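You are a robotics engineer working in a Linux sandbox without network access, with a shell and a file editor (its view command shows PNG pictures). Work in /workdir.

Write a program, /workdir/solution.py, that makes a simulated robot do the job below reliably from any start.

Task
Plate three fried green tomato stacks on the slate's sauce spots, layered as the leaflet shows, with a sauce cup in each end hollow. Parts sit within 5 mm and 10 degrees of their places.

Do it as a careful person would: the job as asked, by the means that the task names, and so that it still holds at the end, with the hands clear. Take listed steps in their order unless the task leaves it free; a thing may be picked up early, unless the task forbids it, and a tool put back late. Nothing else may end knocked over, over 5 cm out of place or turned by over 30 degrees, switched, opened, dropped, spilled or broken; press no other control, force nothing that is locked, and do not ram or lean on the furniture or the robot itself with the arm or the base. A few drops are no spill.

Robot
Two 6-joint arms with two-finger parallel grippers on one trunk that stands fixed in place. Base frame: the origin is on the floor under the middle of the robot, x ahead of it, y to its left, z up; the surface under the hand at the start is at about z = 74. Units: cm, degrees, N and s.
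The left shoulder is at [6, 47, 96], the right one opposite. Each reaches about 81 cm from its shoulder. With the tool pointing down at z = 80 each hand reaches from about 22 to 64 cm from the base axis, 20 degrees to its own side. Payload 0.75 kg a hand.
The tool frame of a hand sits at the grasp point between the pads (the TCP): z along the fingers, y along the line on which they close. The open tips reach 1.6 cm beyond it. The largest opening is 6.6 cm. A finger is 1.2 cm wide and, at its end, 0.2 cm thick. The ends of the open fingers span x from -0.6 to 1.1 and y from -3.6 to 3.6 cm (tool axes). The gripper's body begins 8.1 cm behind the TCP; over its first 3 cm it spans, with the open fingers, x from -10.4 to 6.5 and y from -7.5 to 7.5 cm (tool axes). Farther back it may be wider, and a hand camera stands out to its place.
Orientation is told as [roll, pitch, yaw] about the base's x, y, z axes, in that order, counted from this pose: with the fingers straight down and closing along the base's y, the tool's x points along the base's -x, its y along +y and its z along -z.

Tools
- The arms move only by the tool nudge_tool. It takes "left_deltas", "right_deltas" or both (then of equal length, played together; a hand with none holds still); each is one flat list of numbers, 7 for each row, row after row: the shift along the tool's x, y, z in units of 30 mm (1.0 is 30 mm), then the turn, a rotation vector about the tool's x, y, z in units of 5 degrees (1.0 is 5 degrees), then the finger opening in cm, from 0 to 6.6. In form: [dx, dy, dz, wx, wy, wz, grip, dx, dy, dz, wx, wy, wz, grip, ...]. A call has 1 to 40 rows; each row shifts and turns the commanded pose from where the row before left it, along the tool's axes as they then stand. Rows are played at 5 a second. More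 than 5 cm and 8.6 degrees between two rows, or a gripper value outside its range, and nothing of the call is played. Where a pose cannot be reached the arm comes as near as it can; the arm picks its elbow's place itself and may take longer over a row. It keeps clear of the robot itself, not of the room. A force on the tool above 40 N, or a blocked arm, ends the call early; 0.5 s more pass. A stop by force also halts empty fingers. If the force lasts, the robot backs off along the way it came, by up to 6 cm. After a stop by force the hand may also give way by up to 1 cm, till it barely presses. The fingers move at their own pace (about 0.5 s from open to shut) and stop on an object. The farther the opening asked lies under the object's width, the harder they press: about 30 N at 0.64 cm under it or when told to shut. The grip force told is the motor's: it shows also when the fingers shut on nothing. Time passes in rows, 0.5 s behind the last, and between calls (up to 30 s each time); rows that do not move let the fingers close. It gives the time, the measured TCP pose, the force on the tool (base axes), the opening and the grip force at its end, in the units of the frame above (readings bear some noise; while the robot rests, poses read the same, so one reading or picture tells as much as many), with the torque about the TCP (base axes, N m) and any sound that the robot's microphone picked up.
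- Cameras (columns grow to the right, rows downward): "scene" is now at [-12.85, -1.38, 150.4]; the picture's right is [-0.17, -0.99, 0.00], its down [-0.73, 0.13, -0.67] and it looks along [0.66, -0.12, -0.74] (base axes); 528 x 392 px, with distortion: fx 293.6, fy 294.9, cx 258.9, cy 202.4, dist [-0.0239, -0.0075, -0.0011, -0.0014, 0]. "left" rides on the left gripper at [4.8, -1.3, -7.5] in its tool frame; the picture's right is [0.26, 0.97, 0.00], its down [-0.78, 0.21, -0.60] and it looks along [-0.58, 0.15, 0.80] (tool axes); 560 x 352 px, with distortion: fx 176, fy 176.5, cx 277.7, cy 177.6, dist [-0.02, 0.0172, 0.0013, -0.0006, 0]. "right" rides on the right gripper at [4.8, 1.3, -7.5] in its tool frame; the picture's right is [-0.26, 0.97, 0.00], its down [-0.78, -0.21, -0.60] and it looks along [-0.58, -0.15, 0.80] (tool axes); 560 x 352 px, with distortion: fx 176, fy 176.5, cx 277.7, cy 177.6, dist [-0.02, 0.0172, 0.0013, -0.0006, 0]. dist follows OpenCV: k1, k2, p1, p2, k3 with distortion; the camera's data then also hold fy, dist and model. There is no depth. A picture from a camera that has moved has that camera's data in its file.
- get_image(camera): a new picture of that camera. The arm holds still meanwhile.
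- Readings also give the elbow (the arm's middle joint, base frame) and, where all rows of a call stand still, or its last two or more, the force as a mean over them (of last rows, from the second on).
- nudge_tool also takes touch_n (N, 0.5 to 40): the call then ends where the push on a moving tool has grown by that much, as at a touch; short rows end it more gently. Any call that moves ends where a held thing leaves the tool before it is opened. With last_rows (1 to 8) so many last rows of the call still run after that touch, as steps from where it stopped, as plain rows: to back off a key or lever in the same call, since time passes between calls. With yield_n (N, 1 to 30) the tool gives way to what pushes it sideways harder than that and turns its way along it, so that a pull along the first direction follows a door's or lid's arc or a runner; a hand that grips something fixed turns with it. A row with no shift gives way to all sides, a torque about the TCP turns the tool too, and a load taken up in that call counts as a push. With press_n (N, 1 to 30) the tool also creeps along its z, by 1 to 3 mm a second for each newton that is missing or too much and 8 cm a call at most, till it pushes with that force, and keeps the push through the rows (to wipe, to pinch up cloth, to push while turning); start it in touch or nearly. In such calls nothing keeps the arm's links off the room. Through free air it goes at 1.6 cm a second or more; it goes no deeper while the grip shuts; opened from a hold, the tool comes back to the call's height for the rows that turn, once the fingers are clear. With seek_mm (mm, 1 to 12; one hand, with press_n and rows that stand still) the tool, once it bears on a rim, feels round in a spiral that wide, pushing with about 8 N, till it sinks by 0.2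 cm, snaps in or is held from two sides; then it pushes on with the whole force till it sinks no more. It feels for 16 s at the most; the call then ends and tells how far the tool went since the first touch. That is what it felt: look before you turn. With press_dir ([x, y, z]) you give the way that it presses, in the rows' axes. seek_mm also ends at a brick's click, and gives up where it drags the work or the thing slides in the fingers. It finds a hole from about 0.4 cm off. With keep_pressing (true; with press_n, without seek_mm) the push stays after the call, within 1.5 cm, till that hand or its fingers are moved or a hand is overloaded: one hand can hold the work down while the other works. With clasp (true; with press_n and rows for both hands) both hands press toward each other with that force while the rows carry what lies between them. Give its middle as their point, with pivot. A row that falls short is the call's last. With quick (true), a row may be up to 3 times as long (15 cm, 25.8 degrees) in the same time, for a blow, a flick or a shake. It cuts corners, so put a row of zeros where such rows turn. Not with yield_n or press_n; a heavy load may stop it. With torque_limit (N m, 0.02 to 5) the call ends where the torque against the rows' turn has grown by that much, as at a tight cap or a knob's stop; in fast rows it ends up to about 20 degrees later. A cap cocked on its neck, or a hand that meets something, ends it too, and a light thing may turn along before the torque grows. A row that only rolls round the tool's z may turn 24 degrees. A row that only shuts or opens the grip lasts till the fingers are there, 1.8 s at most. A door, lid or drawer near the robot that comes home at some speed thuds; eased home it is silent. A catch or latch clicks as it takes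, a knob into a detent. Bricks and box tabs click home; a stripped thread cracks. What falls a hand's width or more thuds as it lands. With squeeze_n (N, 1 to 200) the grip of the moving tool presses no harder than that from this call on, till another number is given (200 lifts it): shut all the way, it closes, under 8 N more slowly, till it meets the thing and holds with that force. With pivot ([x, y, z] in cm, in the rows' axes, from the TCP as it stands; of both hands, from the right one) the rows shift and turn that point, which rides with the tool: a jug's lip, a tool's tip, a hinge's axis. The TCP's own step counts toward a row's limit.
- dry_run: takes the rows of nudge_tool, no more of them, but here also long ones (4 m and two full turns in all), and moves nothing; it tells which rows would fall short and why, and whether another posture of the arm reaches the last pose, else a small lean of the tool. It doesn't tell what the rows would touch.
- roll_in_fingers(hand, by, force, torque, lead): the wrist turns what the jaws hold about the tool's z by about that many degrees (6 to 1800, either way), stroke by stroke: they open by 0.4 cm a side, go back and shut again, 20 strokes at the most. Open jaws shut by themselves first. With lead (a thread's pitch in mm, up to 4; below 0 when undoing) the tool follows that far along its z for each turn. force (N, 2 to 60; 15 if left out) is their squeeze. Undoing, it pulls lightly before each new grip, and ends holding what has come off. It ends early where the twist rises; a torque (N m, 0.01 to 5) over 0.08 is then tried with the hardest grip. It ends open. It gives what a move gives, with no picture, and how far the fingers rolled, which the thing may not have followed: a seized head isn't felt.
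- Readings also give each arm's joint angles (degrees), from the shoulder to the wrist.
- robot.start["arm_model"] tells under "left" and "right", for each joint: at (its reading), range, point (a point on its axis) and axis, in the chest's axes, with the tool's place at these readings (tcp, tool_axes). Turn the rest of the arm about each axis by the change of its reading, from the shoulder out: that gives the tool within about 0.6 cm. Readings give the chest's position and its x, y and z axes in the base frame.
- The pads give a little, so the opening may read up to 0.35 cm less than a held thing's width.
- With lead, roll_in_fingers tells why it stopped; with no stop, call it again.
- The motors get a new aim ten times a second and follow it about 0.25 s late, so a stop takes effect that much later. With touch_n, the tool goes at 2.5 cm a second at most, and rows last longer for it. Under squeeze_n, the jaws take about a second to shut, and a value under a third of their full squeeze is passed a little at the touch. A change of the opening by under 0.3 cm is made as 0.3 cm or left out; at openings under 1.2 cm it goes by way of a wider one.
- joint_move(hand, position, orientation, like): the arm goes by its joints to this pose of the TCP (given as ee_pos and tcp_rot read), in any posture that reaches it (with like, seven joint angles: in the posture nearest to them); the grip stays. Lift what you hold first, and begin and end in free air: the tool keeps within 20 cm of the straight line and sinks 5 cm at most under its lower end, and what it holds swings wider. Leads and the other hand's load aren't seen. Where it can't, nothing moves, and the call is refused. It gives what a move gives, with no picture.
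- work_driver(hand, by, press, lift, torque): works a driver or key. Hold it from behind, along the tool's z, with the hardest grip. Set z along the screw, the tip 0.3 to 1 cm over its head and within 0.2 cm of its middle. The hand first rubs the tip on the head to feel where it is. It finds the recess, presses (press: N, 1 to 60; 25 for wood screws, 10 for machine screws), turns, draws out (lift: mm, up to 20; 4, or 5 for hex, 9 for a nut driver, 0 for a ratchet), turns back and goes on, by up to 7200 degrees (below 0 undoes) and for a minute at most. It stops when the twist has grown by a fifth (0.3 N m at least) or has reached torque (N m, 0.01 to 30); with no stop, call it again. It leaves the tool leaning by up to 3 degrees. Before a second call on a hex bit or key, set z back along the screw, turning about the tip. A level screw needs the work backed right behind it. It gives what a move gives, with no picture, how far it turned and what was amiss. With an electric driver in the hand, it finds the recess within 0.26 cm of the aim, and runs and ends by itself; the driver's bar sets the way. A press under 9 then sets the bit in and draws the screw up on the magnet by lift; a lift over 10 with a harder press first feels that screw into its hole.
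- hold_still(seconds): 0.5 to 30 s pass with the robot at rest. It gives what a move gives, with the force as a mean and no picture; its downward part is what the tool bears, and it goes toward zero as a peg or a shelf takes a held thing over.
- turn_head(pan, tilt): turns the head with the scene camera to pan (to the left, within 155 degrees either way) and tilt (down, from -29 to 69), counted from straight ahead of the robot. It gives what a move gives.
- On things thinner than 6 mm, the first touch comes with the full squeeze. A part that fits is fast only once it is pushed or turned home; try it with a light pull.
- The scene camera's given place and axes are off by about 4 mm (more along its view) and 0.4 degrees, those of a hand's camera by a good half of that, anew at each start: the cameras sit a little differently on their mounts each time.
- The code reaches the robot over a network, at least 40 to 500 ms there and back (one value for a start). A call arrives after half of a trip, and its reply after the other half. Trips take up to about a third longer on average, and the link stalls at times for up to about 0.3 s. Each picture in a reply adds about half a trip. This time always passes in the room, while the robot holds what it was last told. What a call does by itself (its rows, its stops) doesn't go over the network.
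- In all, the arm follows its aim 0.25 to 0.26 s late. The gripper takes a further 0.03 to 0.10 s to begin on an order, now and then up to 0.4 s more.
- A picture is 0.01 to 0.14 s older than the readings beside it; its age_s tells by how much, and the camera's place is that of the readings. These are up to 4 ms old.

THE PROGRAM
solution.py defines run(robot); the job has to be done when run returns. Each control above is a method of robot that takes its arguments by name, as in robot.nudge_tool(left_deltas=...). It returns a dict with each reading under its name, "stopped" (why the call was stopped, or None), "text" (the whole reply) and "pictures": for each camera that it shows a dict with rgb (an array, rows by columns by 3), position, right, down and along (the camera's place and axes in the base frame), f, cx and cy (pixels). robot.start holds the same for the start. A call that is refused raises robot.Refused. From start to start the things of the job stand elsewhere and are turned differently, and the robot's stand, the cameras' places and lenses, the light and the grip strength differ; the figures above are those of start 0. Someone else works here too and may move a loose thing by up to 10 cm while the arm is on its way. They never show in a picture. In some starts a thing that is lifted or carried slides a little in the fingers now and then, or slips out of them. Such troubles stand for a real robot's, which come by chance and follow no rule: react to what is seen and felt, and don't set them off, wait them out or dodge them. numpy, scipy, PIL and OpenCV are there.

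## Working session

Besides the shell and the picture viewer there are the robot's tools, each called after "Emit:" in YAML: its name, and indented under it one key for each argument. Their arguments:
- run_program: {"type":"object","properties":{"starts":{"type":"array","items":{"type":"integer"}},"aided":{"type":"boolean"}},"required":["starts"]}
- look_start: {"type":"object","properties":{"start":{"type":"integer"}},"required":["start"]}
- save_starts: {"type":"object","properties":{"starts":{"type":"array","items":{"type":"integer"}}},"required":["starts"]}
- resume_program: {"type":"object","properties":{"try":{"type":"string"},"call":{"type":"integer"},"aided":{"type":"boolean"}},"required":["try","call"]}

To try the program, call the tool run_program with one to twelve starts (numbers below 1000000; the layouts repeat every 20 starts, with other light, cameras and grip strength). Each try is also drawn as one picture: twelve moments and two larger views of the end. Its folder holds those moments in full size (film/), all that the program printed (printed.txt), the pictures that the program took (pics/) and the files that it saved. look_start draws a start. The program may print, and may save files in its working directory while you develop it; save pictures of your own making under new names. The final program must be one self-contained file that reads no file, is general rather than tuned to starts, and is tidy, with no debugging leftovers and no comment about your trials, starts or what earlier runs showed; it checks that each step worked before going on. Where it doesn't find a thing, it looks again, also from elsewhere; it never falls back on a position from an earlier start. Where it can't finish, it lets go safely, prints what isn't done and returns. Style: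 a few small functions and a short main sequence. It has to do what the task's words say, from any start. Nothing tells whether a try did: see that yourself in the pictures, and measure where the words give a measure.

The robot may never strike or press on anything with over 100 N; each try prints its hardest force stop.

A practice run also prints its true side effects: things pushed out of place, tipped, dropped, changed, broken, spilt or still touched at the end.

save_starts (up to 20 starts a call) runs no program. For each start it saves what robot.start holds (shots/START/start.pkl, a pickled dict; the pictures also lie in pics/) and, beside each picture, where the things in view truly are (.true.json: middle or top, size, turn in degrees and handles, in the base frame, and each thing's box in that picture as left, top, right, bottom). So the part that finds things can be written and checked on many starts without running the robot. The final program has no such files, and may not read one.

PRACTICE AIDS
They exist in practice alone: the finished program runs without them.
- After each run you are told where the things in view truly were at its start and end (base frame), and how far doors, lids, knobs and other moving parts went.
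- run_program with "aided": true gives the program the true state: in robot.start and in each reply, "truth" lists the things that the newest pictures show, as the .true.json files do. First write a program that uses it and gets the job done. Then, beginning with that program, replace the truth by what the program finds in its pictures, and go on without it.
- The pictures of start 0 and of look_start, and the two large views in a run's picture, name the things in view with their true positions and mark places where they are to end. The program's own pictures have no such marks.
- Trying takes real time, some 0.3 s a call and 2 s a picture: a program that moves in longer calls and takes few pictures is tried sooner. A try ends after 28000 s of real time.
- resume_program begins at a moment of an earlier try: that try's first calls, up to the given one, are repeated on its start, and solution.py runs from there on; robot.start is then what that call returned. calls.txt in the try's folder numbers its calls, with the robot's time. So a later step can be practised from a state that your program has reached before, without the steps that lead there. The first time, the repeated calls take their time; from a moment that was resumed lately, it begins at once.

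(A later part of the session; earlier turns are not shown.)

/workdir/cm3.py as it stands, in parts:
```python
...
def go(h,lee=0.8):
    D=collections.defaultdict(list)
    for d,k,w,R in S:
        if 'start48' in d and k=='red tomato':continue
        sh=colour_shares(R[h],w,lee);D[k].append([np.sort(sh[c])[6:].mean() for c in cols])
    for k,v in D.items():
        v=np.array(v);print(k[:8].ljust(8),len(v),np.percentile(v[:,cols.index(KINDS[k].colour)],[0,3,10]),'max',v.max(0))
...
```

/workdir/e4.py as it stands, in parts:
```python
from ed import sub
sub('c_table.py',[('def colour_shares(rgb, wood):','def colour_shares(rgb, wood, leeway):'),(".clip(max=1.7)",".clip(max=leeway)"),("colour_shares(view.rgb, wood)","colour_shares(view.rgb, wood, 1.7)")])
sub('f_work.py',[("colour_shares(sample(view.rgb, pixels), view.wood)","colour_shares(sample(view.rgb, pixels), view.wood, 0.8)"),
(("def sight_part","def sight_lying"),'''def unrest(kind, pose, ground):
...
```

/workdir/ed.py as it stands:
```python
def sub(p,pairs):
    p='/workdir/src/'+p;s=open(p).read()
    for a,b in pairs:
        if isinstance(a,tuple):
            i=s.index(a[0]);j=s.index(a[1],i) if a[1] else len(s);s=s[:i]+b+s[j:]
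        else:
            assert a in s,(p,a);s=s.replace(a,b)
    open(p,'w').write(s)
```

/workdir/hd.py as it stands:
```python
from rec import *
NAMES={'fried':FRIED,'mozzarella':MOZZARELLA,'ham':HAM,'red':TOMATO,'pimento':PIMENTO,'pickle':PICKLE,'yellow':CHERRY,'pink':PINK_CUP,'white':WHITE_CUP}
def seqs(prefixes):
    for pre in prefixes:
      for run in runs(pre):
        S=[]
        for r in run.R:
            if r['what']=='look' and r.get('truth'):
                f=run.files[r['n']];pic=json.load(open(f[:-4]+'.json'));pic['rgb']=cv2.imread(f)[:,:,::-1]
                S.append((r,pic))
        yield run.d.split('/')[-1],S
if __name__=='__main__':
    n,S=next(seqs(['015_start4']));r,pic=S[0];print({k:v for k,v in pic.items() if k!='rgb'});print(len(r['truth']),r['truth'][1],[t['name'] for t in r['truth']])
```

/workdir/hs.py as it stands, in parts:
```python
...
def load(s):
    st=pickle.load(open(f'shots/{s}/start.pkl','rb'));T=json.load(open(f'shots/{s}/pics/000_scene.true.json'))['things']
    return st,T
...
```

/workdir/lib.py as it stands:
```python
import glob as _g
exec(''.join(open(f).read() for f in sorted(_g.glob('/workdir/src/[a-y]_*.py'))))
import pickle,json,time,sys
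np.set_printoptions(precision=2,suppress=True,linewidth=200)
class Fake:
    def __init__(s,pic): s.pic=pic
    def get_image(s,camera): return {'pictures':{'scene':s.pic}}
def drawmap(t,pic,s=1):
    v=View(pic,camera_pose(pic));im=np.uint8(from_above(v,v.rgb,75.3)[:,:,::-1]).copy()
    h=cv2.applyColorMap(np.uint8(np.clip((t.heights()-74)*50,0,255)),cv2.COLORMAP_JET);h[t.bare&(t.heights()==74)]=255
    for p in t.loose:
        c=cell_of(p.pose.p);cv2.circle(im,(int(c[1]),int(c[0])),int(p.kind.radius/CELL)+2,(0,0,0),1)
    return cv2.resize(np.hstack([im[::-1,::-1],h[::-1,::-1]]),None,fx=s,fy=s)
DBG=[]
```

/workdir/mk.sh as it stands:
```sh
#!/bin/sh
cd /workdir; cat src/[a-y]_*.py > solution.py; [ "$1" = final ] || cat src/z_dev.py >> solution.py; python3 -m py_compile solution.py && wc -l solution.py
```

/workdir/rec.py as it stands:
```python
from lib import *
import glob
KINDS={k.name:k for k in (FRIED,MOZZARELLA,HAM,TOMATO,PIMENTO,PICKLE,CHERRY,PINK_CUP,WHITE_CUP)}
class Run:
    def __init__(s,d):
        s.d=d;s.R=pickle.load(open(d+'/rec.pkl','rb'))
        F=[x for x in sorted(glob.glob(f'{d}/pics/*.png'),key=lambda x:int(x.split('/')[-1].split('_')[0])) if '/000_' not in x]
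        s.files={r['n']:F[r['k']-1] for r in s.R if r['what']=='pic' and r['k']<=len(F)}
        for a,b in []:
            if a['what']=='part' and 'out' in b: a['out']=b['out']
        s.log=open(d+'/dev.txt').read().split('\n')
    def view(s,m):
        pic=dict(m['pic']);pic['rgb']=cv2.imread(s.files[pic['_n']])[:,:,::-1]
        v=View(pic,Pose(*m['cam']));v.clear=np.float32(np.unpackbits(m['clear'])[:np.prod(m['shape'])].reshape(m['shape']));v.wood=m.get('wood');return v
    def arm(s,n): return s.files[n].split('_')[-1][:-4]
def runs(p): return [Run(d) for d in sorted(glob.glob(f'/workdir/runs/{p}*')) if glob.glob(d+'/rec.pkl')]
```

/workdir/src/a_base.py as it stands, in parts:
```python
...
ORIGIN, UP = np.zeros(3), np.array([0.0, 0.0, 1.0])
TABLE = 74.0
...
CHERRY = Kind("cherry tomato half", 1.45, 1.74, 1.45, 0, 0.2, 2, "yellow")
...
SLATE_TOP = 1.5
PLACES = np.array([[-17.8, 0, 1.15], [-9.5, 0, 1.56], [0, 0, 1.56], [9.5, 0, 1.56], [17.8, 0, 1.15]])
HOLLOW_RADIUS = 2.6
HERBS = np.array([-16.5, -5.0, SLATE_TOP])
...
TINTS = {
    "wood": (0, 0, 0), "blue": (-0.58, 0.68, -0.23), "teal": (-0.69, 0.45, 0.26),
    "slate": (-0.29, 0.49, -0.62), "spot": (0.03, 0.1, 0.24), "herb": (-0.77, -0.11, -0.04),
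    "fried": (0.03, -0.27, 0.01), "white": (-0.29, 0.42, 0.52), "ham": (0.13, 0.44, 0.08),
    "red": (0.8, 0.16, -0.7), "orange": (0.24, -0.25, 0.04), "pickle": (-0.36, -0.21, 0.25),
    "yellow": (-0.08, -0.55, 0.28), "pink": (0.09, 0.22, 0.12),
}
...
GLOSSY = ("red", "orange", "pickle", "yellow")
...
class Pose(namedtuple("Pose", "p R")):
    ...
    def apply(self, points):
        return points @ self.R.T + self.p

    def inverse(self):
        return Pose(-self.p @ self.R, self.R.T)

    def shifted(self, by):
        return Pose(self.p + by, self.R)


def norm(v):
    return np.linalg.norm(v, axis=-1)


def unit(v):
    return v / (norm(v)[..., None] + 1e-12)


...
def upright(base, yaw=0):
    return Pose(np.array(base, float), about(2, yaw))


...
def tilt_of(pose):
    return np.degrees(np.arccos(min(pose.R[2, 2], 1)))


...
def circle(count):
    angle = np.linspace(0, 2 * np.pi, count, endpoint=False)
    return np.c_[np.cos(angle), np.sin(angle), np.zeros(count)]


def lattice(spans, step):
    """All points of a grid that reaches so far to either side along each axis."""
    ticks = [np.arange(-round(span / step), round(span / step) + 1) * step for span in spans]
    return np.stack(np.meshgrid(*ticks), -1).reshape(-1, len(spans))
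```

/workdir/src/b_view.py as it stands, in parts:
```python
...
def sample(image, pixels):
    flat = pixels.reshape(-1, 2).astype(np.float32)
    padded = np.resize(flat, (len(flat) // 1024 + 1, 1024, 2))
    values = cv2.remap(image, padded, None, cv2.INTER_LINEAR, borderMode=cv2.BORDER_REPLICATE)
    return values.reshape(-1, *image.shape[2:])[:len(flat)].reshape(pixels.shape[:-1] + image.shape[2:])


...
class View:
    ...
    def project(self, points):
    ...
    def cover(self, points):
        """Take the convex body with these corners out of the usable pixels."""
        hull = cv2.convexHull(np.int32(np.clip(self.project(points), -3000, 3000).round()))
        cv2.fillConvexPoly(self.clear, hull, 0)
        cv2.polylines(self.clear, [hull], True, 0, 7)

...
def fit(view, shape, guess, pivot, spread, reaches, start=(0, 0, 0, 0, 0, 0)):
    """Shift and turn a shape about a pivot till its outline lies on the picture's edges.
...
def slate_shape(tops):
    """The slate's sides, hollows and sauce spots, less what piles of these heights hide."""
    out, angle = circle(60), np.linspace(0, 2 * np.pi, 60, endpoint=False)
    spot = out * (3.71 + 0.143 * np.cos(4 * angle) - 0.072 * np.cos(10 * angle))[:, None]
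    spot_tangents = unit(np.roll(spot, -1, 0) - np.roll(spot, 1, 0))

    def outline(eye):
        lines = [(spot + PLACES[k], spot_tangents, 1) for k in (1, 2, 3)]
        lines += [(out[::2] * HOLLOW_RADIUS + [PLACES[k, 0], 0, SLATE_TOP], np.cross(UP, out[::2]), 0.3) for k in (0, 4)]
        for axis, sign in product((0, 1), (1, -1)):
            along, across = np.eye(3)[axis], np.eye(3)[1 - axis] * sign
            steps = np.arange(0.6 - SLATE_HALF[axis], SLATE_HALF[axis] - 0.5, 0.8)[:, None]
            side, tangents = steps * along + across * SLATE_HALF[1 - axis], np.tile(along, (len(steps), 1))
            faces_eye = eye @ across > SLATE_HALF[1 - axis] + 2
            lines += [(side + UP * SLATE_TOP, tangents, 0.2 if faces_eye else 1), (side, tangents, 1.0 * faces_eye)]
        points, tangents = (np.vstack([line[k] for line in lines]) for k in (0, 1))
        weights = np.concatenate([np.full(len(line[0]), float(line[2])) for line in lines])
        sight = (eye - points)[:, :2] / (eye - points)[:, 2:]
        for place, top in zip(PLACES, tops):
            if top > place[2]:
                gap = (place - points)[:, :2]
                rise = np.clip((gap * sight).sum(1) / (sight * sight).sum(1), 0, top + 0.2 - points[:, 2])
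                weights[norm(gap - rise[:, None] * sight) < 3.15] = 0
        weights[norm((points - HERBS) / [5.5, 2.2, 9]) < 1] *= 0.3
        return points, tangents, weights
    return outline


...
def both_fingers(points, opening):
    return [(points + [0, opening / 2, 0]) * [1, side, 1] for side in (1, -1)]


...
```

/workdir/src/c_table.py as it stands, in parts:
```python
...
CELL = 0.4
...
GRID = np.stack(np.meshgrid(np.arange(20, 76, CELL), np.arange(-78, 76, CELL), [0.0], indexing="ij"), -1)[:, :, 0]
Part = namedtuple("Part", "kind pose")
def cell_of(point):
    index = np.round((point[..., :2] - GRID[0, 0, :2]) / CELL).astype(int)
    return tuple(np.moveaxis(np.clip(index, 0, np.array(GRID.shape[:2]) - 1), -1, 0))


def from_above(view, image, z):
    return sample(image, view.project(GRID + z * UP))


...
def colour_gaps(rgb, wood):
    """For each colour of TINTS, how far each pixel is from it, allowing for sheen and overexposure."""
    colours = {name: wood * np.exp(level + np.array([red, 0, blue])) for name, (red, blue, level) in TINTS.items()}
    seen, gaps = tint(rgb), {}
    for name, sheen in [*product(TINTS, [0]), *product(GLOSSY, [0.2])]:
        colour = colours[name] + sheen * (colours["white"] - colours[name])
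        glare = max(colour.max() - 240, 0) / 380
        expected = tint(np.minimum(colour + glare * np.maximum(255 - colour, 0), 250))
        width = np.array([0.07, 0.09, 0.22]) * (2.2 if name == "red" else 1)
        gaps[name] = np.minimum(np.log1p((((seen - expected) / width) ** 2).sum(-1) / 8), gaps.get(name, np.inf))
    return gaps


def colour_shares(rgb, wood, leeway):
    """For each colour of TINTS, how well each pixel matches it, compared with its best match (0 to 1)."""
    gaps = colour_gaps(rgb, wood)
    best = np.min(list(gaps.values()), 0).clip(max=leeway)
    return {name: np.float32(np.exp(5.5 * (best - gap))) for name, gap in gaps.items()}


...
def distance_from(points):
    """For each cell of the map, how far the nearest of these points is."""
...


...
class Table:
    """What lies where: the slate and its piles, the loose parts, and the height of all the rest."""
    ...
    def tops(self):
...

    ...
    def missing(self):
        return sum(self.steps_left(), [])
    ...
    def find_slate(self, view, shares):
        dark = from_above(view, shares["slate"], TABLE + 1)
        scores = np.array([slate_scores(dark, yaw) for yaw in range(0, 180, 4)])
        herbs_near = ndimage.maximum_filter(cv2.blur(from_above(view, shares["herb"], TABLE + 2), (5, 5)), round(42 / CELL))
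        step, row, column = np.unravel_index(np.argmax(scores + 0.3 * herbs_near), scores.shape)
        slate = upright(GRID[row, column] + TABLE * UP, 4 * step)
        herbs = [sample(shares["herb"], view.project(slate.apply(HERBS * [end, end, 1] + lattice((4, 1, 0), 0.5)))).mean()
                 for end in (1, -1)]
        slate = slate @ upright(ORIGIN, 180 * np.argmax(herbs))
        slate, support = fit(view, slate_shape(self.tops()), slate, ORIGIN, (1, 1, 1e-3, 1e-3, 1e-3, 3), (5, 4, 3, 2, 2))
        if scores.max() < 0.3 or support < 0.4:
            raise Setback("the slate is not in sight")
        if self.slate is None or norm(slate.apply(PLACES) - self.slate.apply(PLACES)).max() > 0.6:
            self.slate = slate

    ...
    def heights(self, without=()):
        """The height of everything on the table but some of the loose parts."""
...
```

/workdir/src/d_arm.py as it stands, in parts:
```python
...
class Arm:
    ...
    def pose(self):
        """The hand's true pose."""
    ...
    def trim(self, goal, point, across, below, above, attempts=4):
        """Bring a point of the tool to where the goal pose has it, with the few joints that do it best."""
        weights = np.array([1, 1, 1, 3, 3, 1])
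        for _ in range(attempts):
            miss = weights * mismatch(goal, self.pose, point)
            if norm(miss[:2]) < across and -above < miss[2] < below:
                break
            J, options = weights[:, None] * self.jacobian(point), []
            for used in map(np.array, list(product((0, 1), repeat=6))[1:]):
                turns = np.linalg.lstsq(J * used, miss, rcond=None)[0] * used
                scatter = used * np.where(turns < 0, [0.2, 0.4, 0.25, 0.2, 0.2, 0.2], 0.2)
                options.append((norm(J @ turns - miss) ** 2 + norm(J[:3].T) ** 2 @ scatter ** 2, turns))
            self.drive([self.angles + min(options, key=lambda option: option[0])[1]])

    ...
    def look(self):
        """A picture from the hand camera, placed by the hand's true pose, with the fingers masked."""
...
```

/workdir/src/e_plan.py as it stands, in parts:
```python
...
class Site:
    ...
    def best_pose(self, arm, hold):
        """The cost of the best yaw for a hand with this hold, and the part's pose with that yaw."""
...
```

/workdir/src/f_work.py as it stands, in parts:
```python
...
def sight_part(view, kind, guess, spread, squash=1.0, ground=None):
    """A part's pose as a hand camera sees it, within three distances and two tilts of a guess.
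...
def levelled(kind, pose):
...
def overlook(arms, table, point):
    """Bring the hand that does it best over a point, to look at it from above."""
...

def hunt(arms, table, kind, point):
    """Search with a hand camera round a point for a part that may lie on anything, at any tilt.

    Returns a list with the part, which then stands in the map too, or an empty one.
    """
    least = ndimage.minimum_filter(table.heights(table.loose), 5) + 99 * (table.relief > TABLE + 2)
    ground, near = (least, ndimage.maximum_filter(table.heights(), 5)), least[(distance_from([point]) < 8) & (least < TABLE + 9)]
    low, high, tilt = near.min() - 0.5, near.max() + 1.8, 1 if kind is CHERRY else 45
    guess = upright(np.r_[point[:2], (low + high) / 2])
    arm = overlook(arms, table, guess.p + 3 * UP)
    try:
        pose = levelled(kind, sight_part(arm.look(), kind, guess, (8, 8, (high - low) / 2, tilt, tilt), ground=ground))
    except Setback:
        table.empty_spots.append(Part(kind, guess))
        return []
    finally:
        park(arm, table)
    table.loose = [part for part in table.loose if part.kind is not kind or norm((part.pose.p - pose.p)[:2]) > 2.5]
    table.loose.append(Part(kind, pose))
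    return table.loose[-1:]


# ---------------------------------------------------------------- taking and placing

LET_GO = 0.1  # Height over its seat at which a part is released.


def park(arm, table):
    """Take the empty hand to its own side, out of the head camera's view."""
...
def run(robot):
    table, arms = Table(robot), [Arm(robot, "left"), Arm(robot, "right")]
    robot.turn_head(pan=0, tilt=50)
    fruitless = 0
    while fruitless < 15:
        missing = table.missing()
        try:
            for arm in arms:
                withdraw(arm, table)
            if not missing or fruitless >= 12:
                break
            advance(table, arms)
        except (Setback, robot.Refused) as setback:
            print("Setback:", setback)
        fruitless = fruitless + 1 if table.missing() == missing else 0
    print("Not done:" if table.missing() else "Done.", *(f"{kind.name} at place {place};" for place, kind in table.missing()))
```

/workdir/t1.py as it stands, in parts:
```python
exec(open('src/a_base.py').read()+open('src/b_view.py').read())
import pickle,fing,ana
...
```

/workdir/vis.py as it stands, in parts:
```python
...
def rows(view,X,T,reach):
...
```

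```bash
cd /workdir && python3 - <<'E'
from ed import sub
sub('c_table.py',[('*product(GLOSSY, [0.2])]','*product(GLOSSY, (-0.15, 0.2))]')])
E
cat > cm5.py <<'E'
from rec import *
import collections
S=pickle.load(open('cm3.pkl','rb'));cols=['fried','white','ham','red','orange','pickle','yellow','pink']
def go(h,lee=0.8):
    D=collections.defaultdict(list)
    for d,k,w,R in S:
        if 'start48' in d and k=='red tomato':continue
        sh=colour_shares(R[h],w,lee);D[k].append([np.sort(sh[c])[6:].mean() for c in cols])
    for k,v in D.items():
        v=np.array(v);print(k[:8].ljust(8),len(v),np.percentile(v[:,cols.index(KINDS[k].colour)],[0,3,10]),'max',v.max(0))
print(cols);go(.95);TINTS['pink']=(.09,.23,.17);print();go(.95)
E
python3 cm5.py; cat p3.py; ls runs/037_start100/pics | head -8; cat runs/037_start100/pics/001*.json | head -c 900
```

```text
['fried', 'white', 'ham', 'red', 'orange', 'pickle', 'yellow', 'pink']
fried to 269 [0.75 1.   1.  ] max [1.   0.   0.   0.02 0.33 0.   1.   0.01]
mozzarel 124 [1. 1. 1.] max [0. 1. 0. 0. 0. 0. 0. 0.]
ham      50 [1. 1. 1.] max [0.   0.13 1.   0.42 0.   0.   0.   0.16]
red toma 116 [0.58 0.82 1.  ] max [0.   0.58 1.   1.   0.02 0.   0.   0.22]
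pimento  47 [1. 1. 1.] max [0.62 0.   0.   0.65 1.   0.   0.09 0.02]
pickle   126 [0.9 1.  1. ] max [0.   0.89 0.   0.01 0.   1.   0.12 0.  ]
cherry t 68 [1. 1. 1.] max [0.37 0.3  0.   0.01 0.2  0.14 1.   0.01]
white sa 65 [1. 1. 1.] max [0. 1. 0. 0. 0. 0. 0. 0.]
pink sau 43 [0.56 0.69 0.95] max [0.   0.81 0.25 0.37 0.33 0.02 0.01 1.  ]

fried to 269 [0.75 1.   1.  ] max [1.   0.   0.   0.02 0.33 0.   1.   0.  ]
mozzarel 124 [1. 1. 1.] max [0. 1. 0. 0. 0. 0. 0. 0.]
ham      50 [1. 1. 1.] max [0.   0.13 1.   0.42 0.   0.   0.   0.23]
red toma 116 [0.58 0.82 1.  ] max [0.   0.58 1.   1.   0.02 0.   0.   0.28]
pimento  47 [1. 1. 1.] max [0.62 0.   0.   0.65 1.   0.   0.09 0.02]
pickle   126 [0.9 1.  1. ] max [0.   0.89 0.   0.01 0.   1.   0.12 0.  ]
cherry t 68 [1. 1. 1.] max [0.37 0.3  0.   0.01 0.2  0.14 1.   0.01]
white sa 65 [1. 1. 1.] max [0. 1. 0. 0. 0. 0. 0. 0.]
pink sau 43 [0.83 0.87 1.  ] max [0.   0.81 0.18 0.44 0.41 0.02 0.01 1.  ]
from hd import *
def state(name,n):
    run=runs(name)[0];L=[r for r in run.R if r['what']=='look' and r['n']<=n];t=None
    for r in (L[0],L[-1]):
        f=run.files[r['n']];pic=json.load(open(f[:-4]+'.json'));pic['rgb']=cv2.imread(f)[:,:,::-1]
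        t=t or Table(Fake(pic));t.robot.pic=pic;t.piles=[[KINDS[k] for k in p] for p in r['piles']];t.look()
    class R: start=pickle.load(open(f'shots/{name.split("start")[1]}/start.pkl','rb'))
    return t,[Arm(R,'left'),Arm(R,'right')],pic
def show(m): print(m.part.kind.name,m.arm.name,m.part.pose.p,'->',m.place,m.seat.p,'lean',round(np.degrees(np.arcsin(-m.hold.R[0,2]))),'yaws',*[round(np.degrees(np.arctan2(R[1,0],R[0,0]))) for R in (m.grip.R,m.seat.R)],'cost',round(m.cost,1))
if __name__=='__main__':
  ims=[]
  for name,n in eval(sys.argv[1]):
    t,arms,pic=state(name,n);place,kind=next_place(t);print(name,n,[(p.kind.name[:5],p.pose.p) for p in t.loose])
    for part in [p for p in t.loose if p.kind.radius<2]:
        t0=time.time()
        try: show(plan(t,arms,[part],2 if part.kind is CHERRY else 1))
        except Setback as e: print(e)
        print('  ',round(time.time()-t0,1),'s')
    ims.append(drawmap(t,pic,1.6))
  cv2.imwrite('v/z.png',np.vstack(ims))
000_left.json
000_left.png
000_right.json
000_right.png
000_scene.json
000_scene.png
005_scene.json
005_scene.pngcat: 'runs/037_start100/pics/001*.json': No such file or directory
```

```bash
cd /workdir && python3 - <<'E'
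from ed import sub
sub('a_base.py',[('"pink": (0.09, 0.22, 0.12)','"pink": (0.09, 0.23, 0.17)')])
E
cat > sc.py <<'E'
from rec import *
from multiprocessing import Pool
def one(run):
    t=None;out=[];N=0
    for r in [r for r in run.R if r['what']=='look']:
        f=run.files[r['n']];pic=json.load(open(f[:-4]+'.json'));pic['rgb']=cv2.imread(f)[:,:,::-1]
        t=t or Table(Fake(pic));t.robot.pic=pic;t.piles=[[KINDS[k] for k in p] for p in r['piles']];t.look();N+=1
        new=[(p.kind.name,p.pose.p) for p in t.loose];old=r['loose']
        a=[(k[:6],p.round()) for k,p in new if not any(k==j and norm(p-q)<.7 for j,q in old)];b=[(k[:6],p.round()) for k,p in old if not any(k==j and norm(p-q)<.7 for j,q in new)]
        if a or b or len(new)!=len(t.missing()):out.append((run.d[-12:],r['n'],len(new),len(t.missing()),'new',a,'old',b))
    return N,out
R=Pool(2).map(one,sum((runs(p) for p in sys.argv[1:]),[]),1);print(sum(r[0] for r in R))
for _,o in R:
    for x in o:print(*x)
E
time python3 sc.py 032 037 020
```

```text
557
/020_start90 369 3 4 new [] old []
/020_start90 400 3 4 new [] old []
/020_start90 430 3 4 new [] old []
/020_start90 479 3 4 new [] old []
/020_start90 524 3 4 new [] old []
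real	2m55.380s
user	5m30.050s
sys	0m3.332s
```

```bash
cd /workdir && python3 - <<'E'
from ed import sub
sub('f_work.py',[(('def hunt(','# ---------------------------------------------------------------- taking'),'''def hunt(arms, table, kind, point):
    """Search with a hand camera round a point for a part that may lie on anything, at any tilt.

    Returns a list with the part, which then stands in the map too, or an empty one.
    """
    least = ndimage.minimum_filter(table.heights(table.loose), 5) + 99 * (table.relief > TABLE + 2)
    greatest = ndimage.maximum_filter(table.heights(), 5)
    near = least[(distance_from([point]) < 8) & (least < TABLE + 9)]
    low, high, tilt = near.min() - 0.5, near.max() + 1.8, 1 if kind is CHERRY else 45
    guess, spread = upright(np.r_[point[:2], (low + high) / 2]), (8, 8, (high - low) / 2, tilt, tilt)
    arm = overlook(arms, table, guess.p + 3 * UP)
    try:
        view = arm.look()
        pose = levelled(kind, sight_part(view, kind, guess, spread, ground=(least, greatest)))
    except Setback:
        table.empty_spots.append(Part(kind, guess))
        return []
    finally:
        park(arm, table)
    ray, sunk = pose.p - view.camera.p, np.clip(least[cell_of(pose.p)] - pose.p[2], 0, 1.5)
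    table.loose = [part for part in table.loose if part.kind is not kind or norm((part.pose.p - pose.p)[:2]) > 2.5]
    table.loose.append(Part(kind, pose.shifted(sunk * ray / ray[2])))
    return table.loose[-1:]


''')])
E
./mk.sh final; awk 'length>120{print FILENAME": "FNR": "$0}' src/[a-y]_*.py; ./mk.sh
```

```text
1205 solution.py
src/b_view.py: 153:         lines += [(out[::2] * HOLLOW_RADIUS + [PLACES[k, 0], 0, SLATE_TOP], np.cross(UP, out[::2]), 0.3) for k in (0, 4)]
src/c_table.py: 74:     return cv2.filter2D(dark, -1, np.float32(inside / inside.sum() - around / around.sum()), borderType=cv2.BORDER_REPLICATE)
src/c_table.py: 137:         herbs_near = ndimage.maximum_filter(cv2.blur(from_above(view, shares["herb"], TABLE + 2), (5, 5)), round(42 / CELL))
src/c_table.py: 140:         herbs = [sample(shares["herb"], view.project(slate.apply(HERBS * [end, end, 1] + lattice((4, 1, 0), 0.5)))).mean()
src/c_table.py: 143:         slate, support = fit(view, slate_shape(self.tops()), slate, ORIGIN, (1, 1, 1e-3, 1e-3, 1e-3, 3), (5, 4, 3, 2, 2))
src/c_table.py: 182:                 view.cover(self.slate.apply(place + np.vstack([2.2 * circle(16) + z * UP for z in (0, top - place[2])])))
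src/d_arm.py: 116:             reply = self.robot.nudge_tool(**{self.name + "_deltas": np.ravel(rows[first:first + 40]).tolist()}, **options)
src/e_plan.py: 24:     body = [(x, y, -8.1) for x in (-10.4, -5, 1, 6.5) for y in (-7.5, -3, 3, 7.5)] + [(6.3, y, -6) for y in (-2.8, 0, 2.8)]
src/f_work.py: 57:             options.append((support - 0.08 * norm(guess.inverse().apply(pose.p) / spread[:3]) - 0.003 * tilt_of(pose), pose))
src/f_work.py: 95:     _, pose, arm, hold = min(((*site.best_pose(arm, hold), arm, hold) for arm in arms for hold in holds), key=itemgetter(0))
src/f_work.py: 331:     print("Not done:" if table.missing() else "Done.", *(f"{kind.name} at place {place};" for place, kind in table.missing()))
1316 solution.py
```

```bash
cd /workdir && python3 - <<'E'
from ed import sub
sub('b_view.py',[('''        lines += [(out[::2] * HOLLOW_RADIUS + [PLACES[k, 0], 0, SLATE_TOP], np.cross(UP, out[::2]), 0.3) for k in (0, 4)]
''','''        lines += [(hollow + [PLACES[k, 0], 0, SLATE_TOP], np.cross(UP, unit(hollow)), 0.3) for k in (0, 4)]
'''),('''    spot_tangents = unit(np.roll(spot, -1, 0) - np.roll(spot, 1, 0))
''','''    spot_tangents, hollow = unit(np.roll(spot, -1, 0) - np.roll(spot, 1, 0)), HOLLOW_RADIUS * circle(30)
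''')])
sub('c_table.py',[('''    return cv2.filter2D(dark, -1, np.float32(inside / inside.sum() - around / around.sum()), borderType=cv2.BORDER_REPLICATE)
''','''    kernel = np.float32(inside / inside.sum() - around / around.sum())
    return cv2.filter2D(dark, -1, kernel, borderType=cv2.BORDER_REPLICATE)
'''),(('        herbs_near = ndimage','        if scores.max() < 0.3'),'''        green = cv2.blur(from_above(view, shares["herb"], TABLE + 2), (5, 5))
        herbs_near = ndimage.maximum_filter(green, round(42 / CELL))
        step, row, column = np.unravel_index(np.argmax(scores + 0.3 * herbs_near), scores.shape)
        ways = [upright(GRID[row, column] + TABLE * UP, 4 * step + half_turn) for half_turn in (0, 180)]
        bed = HERBS + lattice((4, 1, 0), 0.5)
        slate = max(ways, key=lambda way: sample(shares["herb"], view.project(way.apply(bed))).mean())
        spread = (1, 1, 1e-3, 1e-3, 1e-3, 3)
        slate, support = fit(view, slate_shape(self.tops()), slate, ORIGIN, spread, (5, 4, 3, 2, 2))
'''),('''                view.cover(self.slate.apply(place + np.vstack([2.2 * circle(16) + z * UP for z in (0, top - place[2])])))
''','''                ring = self.slate.apply(place + 2.2 * circle(16))
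                view.cover(np.vstack([ring, ring + (top - place[2]) * UP]))
''')])
sub('d_arm.py',[('''            reply = self.robot.nudge_tool(**{self.name + "_deltas": np.ravel(rows[first:first + 40]).tolist()}, **options)
''','''            options[self.name + "_deltas"] = np.ravel(rows[first:first + 40]).tolist()
            reply = self.robot.nudge_tool(**options)
'''),('key=lambda option: option[0]','key=itemgetter(0)')])
sub('e_plan.py',[('''    body = [(x, y, -8.1) for x in (-10.4, -5, 1, 6.5) for y in (-7.5, -3, 3, 7.5)] + [(6.3, y, -6) for y in (-2.8, 0, 2.8)]
    points = np.vstack([*both_fingers(finger, opening), body])
''','''    body, camera = product((-10.4, -5, 1, 6.5), (-7.5, -3, 3, 7.5), [-8.1]), product([6.3], (-2.8, 0, 2.8), [-6])
    points = np.vstack([*both_fingers(finger, opening), *body, *camera])
''')])
sub('f_work.py',[('''            options.append((support - 0.08 * norm(guess.inverse().apply(pose.p) / spread[:3]) - 0.003 * tilt_of(pose), pose))
''','''            surprise = 0.08 * norm(guess.inverse().apply(pose.p) / spread[:3]) + 0.003 * tilt_of(pose)
            options.append((support - surprise, pose))
'''),('''    _, pose, arm, hold = min(((*site.best_pose(arm, hold), arm, hold) for arm in arms for hold in holds), key=itemgetter(0))
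''','''    options = [(*site.best_pose(arm, hold), arm, hold) for arm in arms for hold in holds]
    _, pose, arm, hold = min(options, key=itemgetter(0))
'''),('''    print("Not done:" if table.missing() else "Done.", *(f"{kind.name} at place {place};" for place, kind in table.missing()))
''','''    undone = [f"{kind.name} at place {place}" for place, kind in table.missing()]
    print("Not done: " + ", ".join(undone) if undone else "Done.")
'''),('except (Setback, robot.Refused) as setback','except (Setback, robot.Refused, ValueError) as setback')])
E
awk 'length>120{print FILENAME": "FNR": "$0}' src/[a-y]_*.py; ./mk.sh; python3 sc.py 032; python3 p3.py "[('037_start109',410),('037_start100',5)]"
```

```text
1323 solution.py
88Traceback (most recent call last):
  File "/workdir/p3.py", line 13, in <module>
    t,arms,pic=state(name,n);place,kind=next_place(t);print(name,n,[(p.kind.name[:5],p.pose.p) for p in t.loose])
               ~~~~~^^^^^^^^
  File "/workdir/p3.py", line 7, in state
    class R: start=pickle.load(open(f'shots/{name.split("start")[1]}/start.pkl','rb'))
  File "/workdir/p3.py", line 7, in R
    class R: start=pickle.load(open(f'shots/{name.split("start")[1]}/start.pkl','rb'))
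                               ~~~~^^^^^^^^^^^^^^^^^^^^^^^^^^^^^^^^^^^^^^^^^^^^^^^^^^
FileNotFoundError: [Errno 2] No such file or directory: 'shots/109/start.pkl'
```

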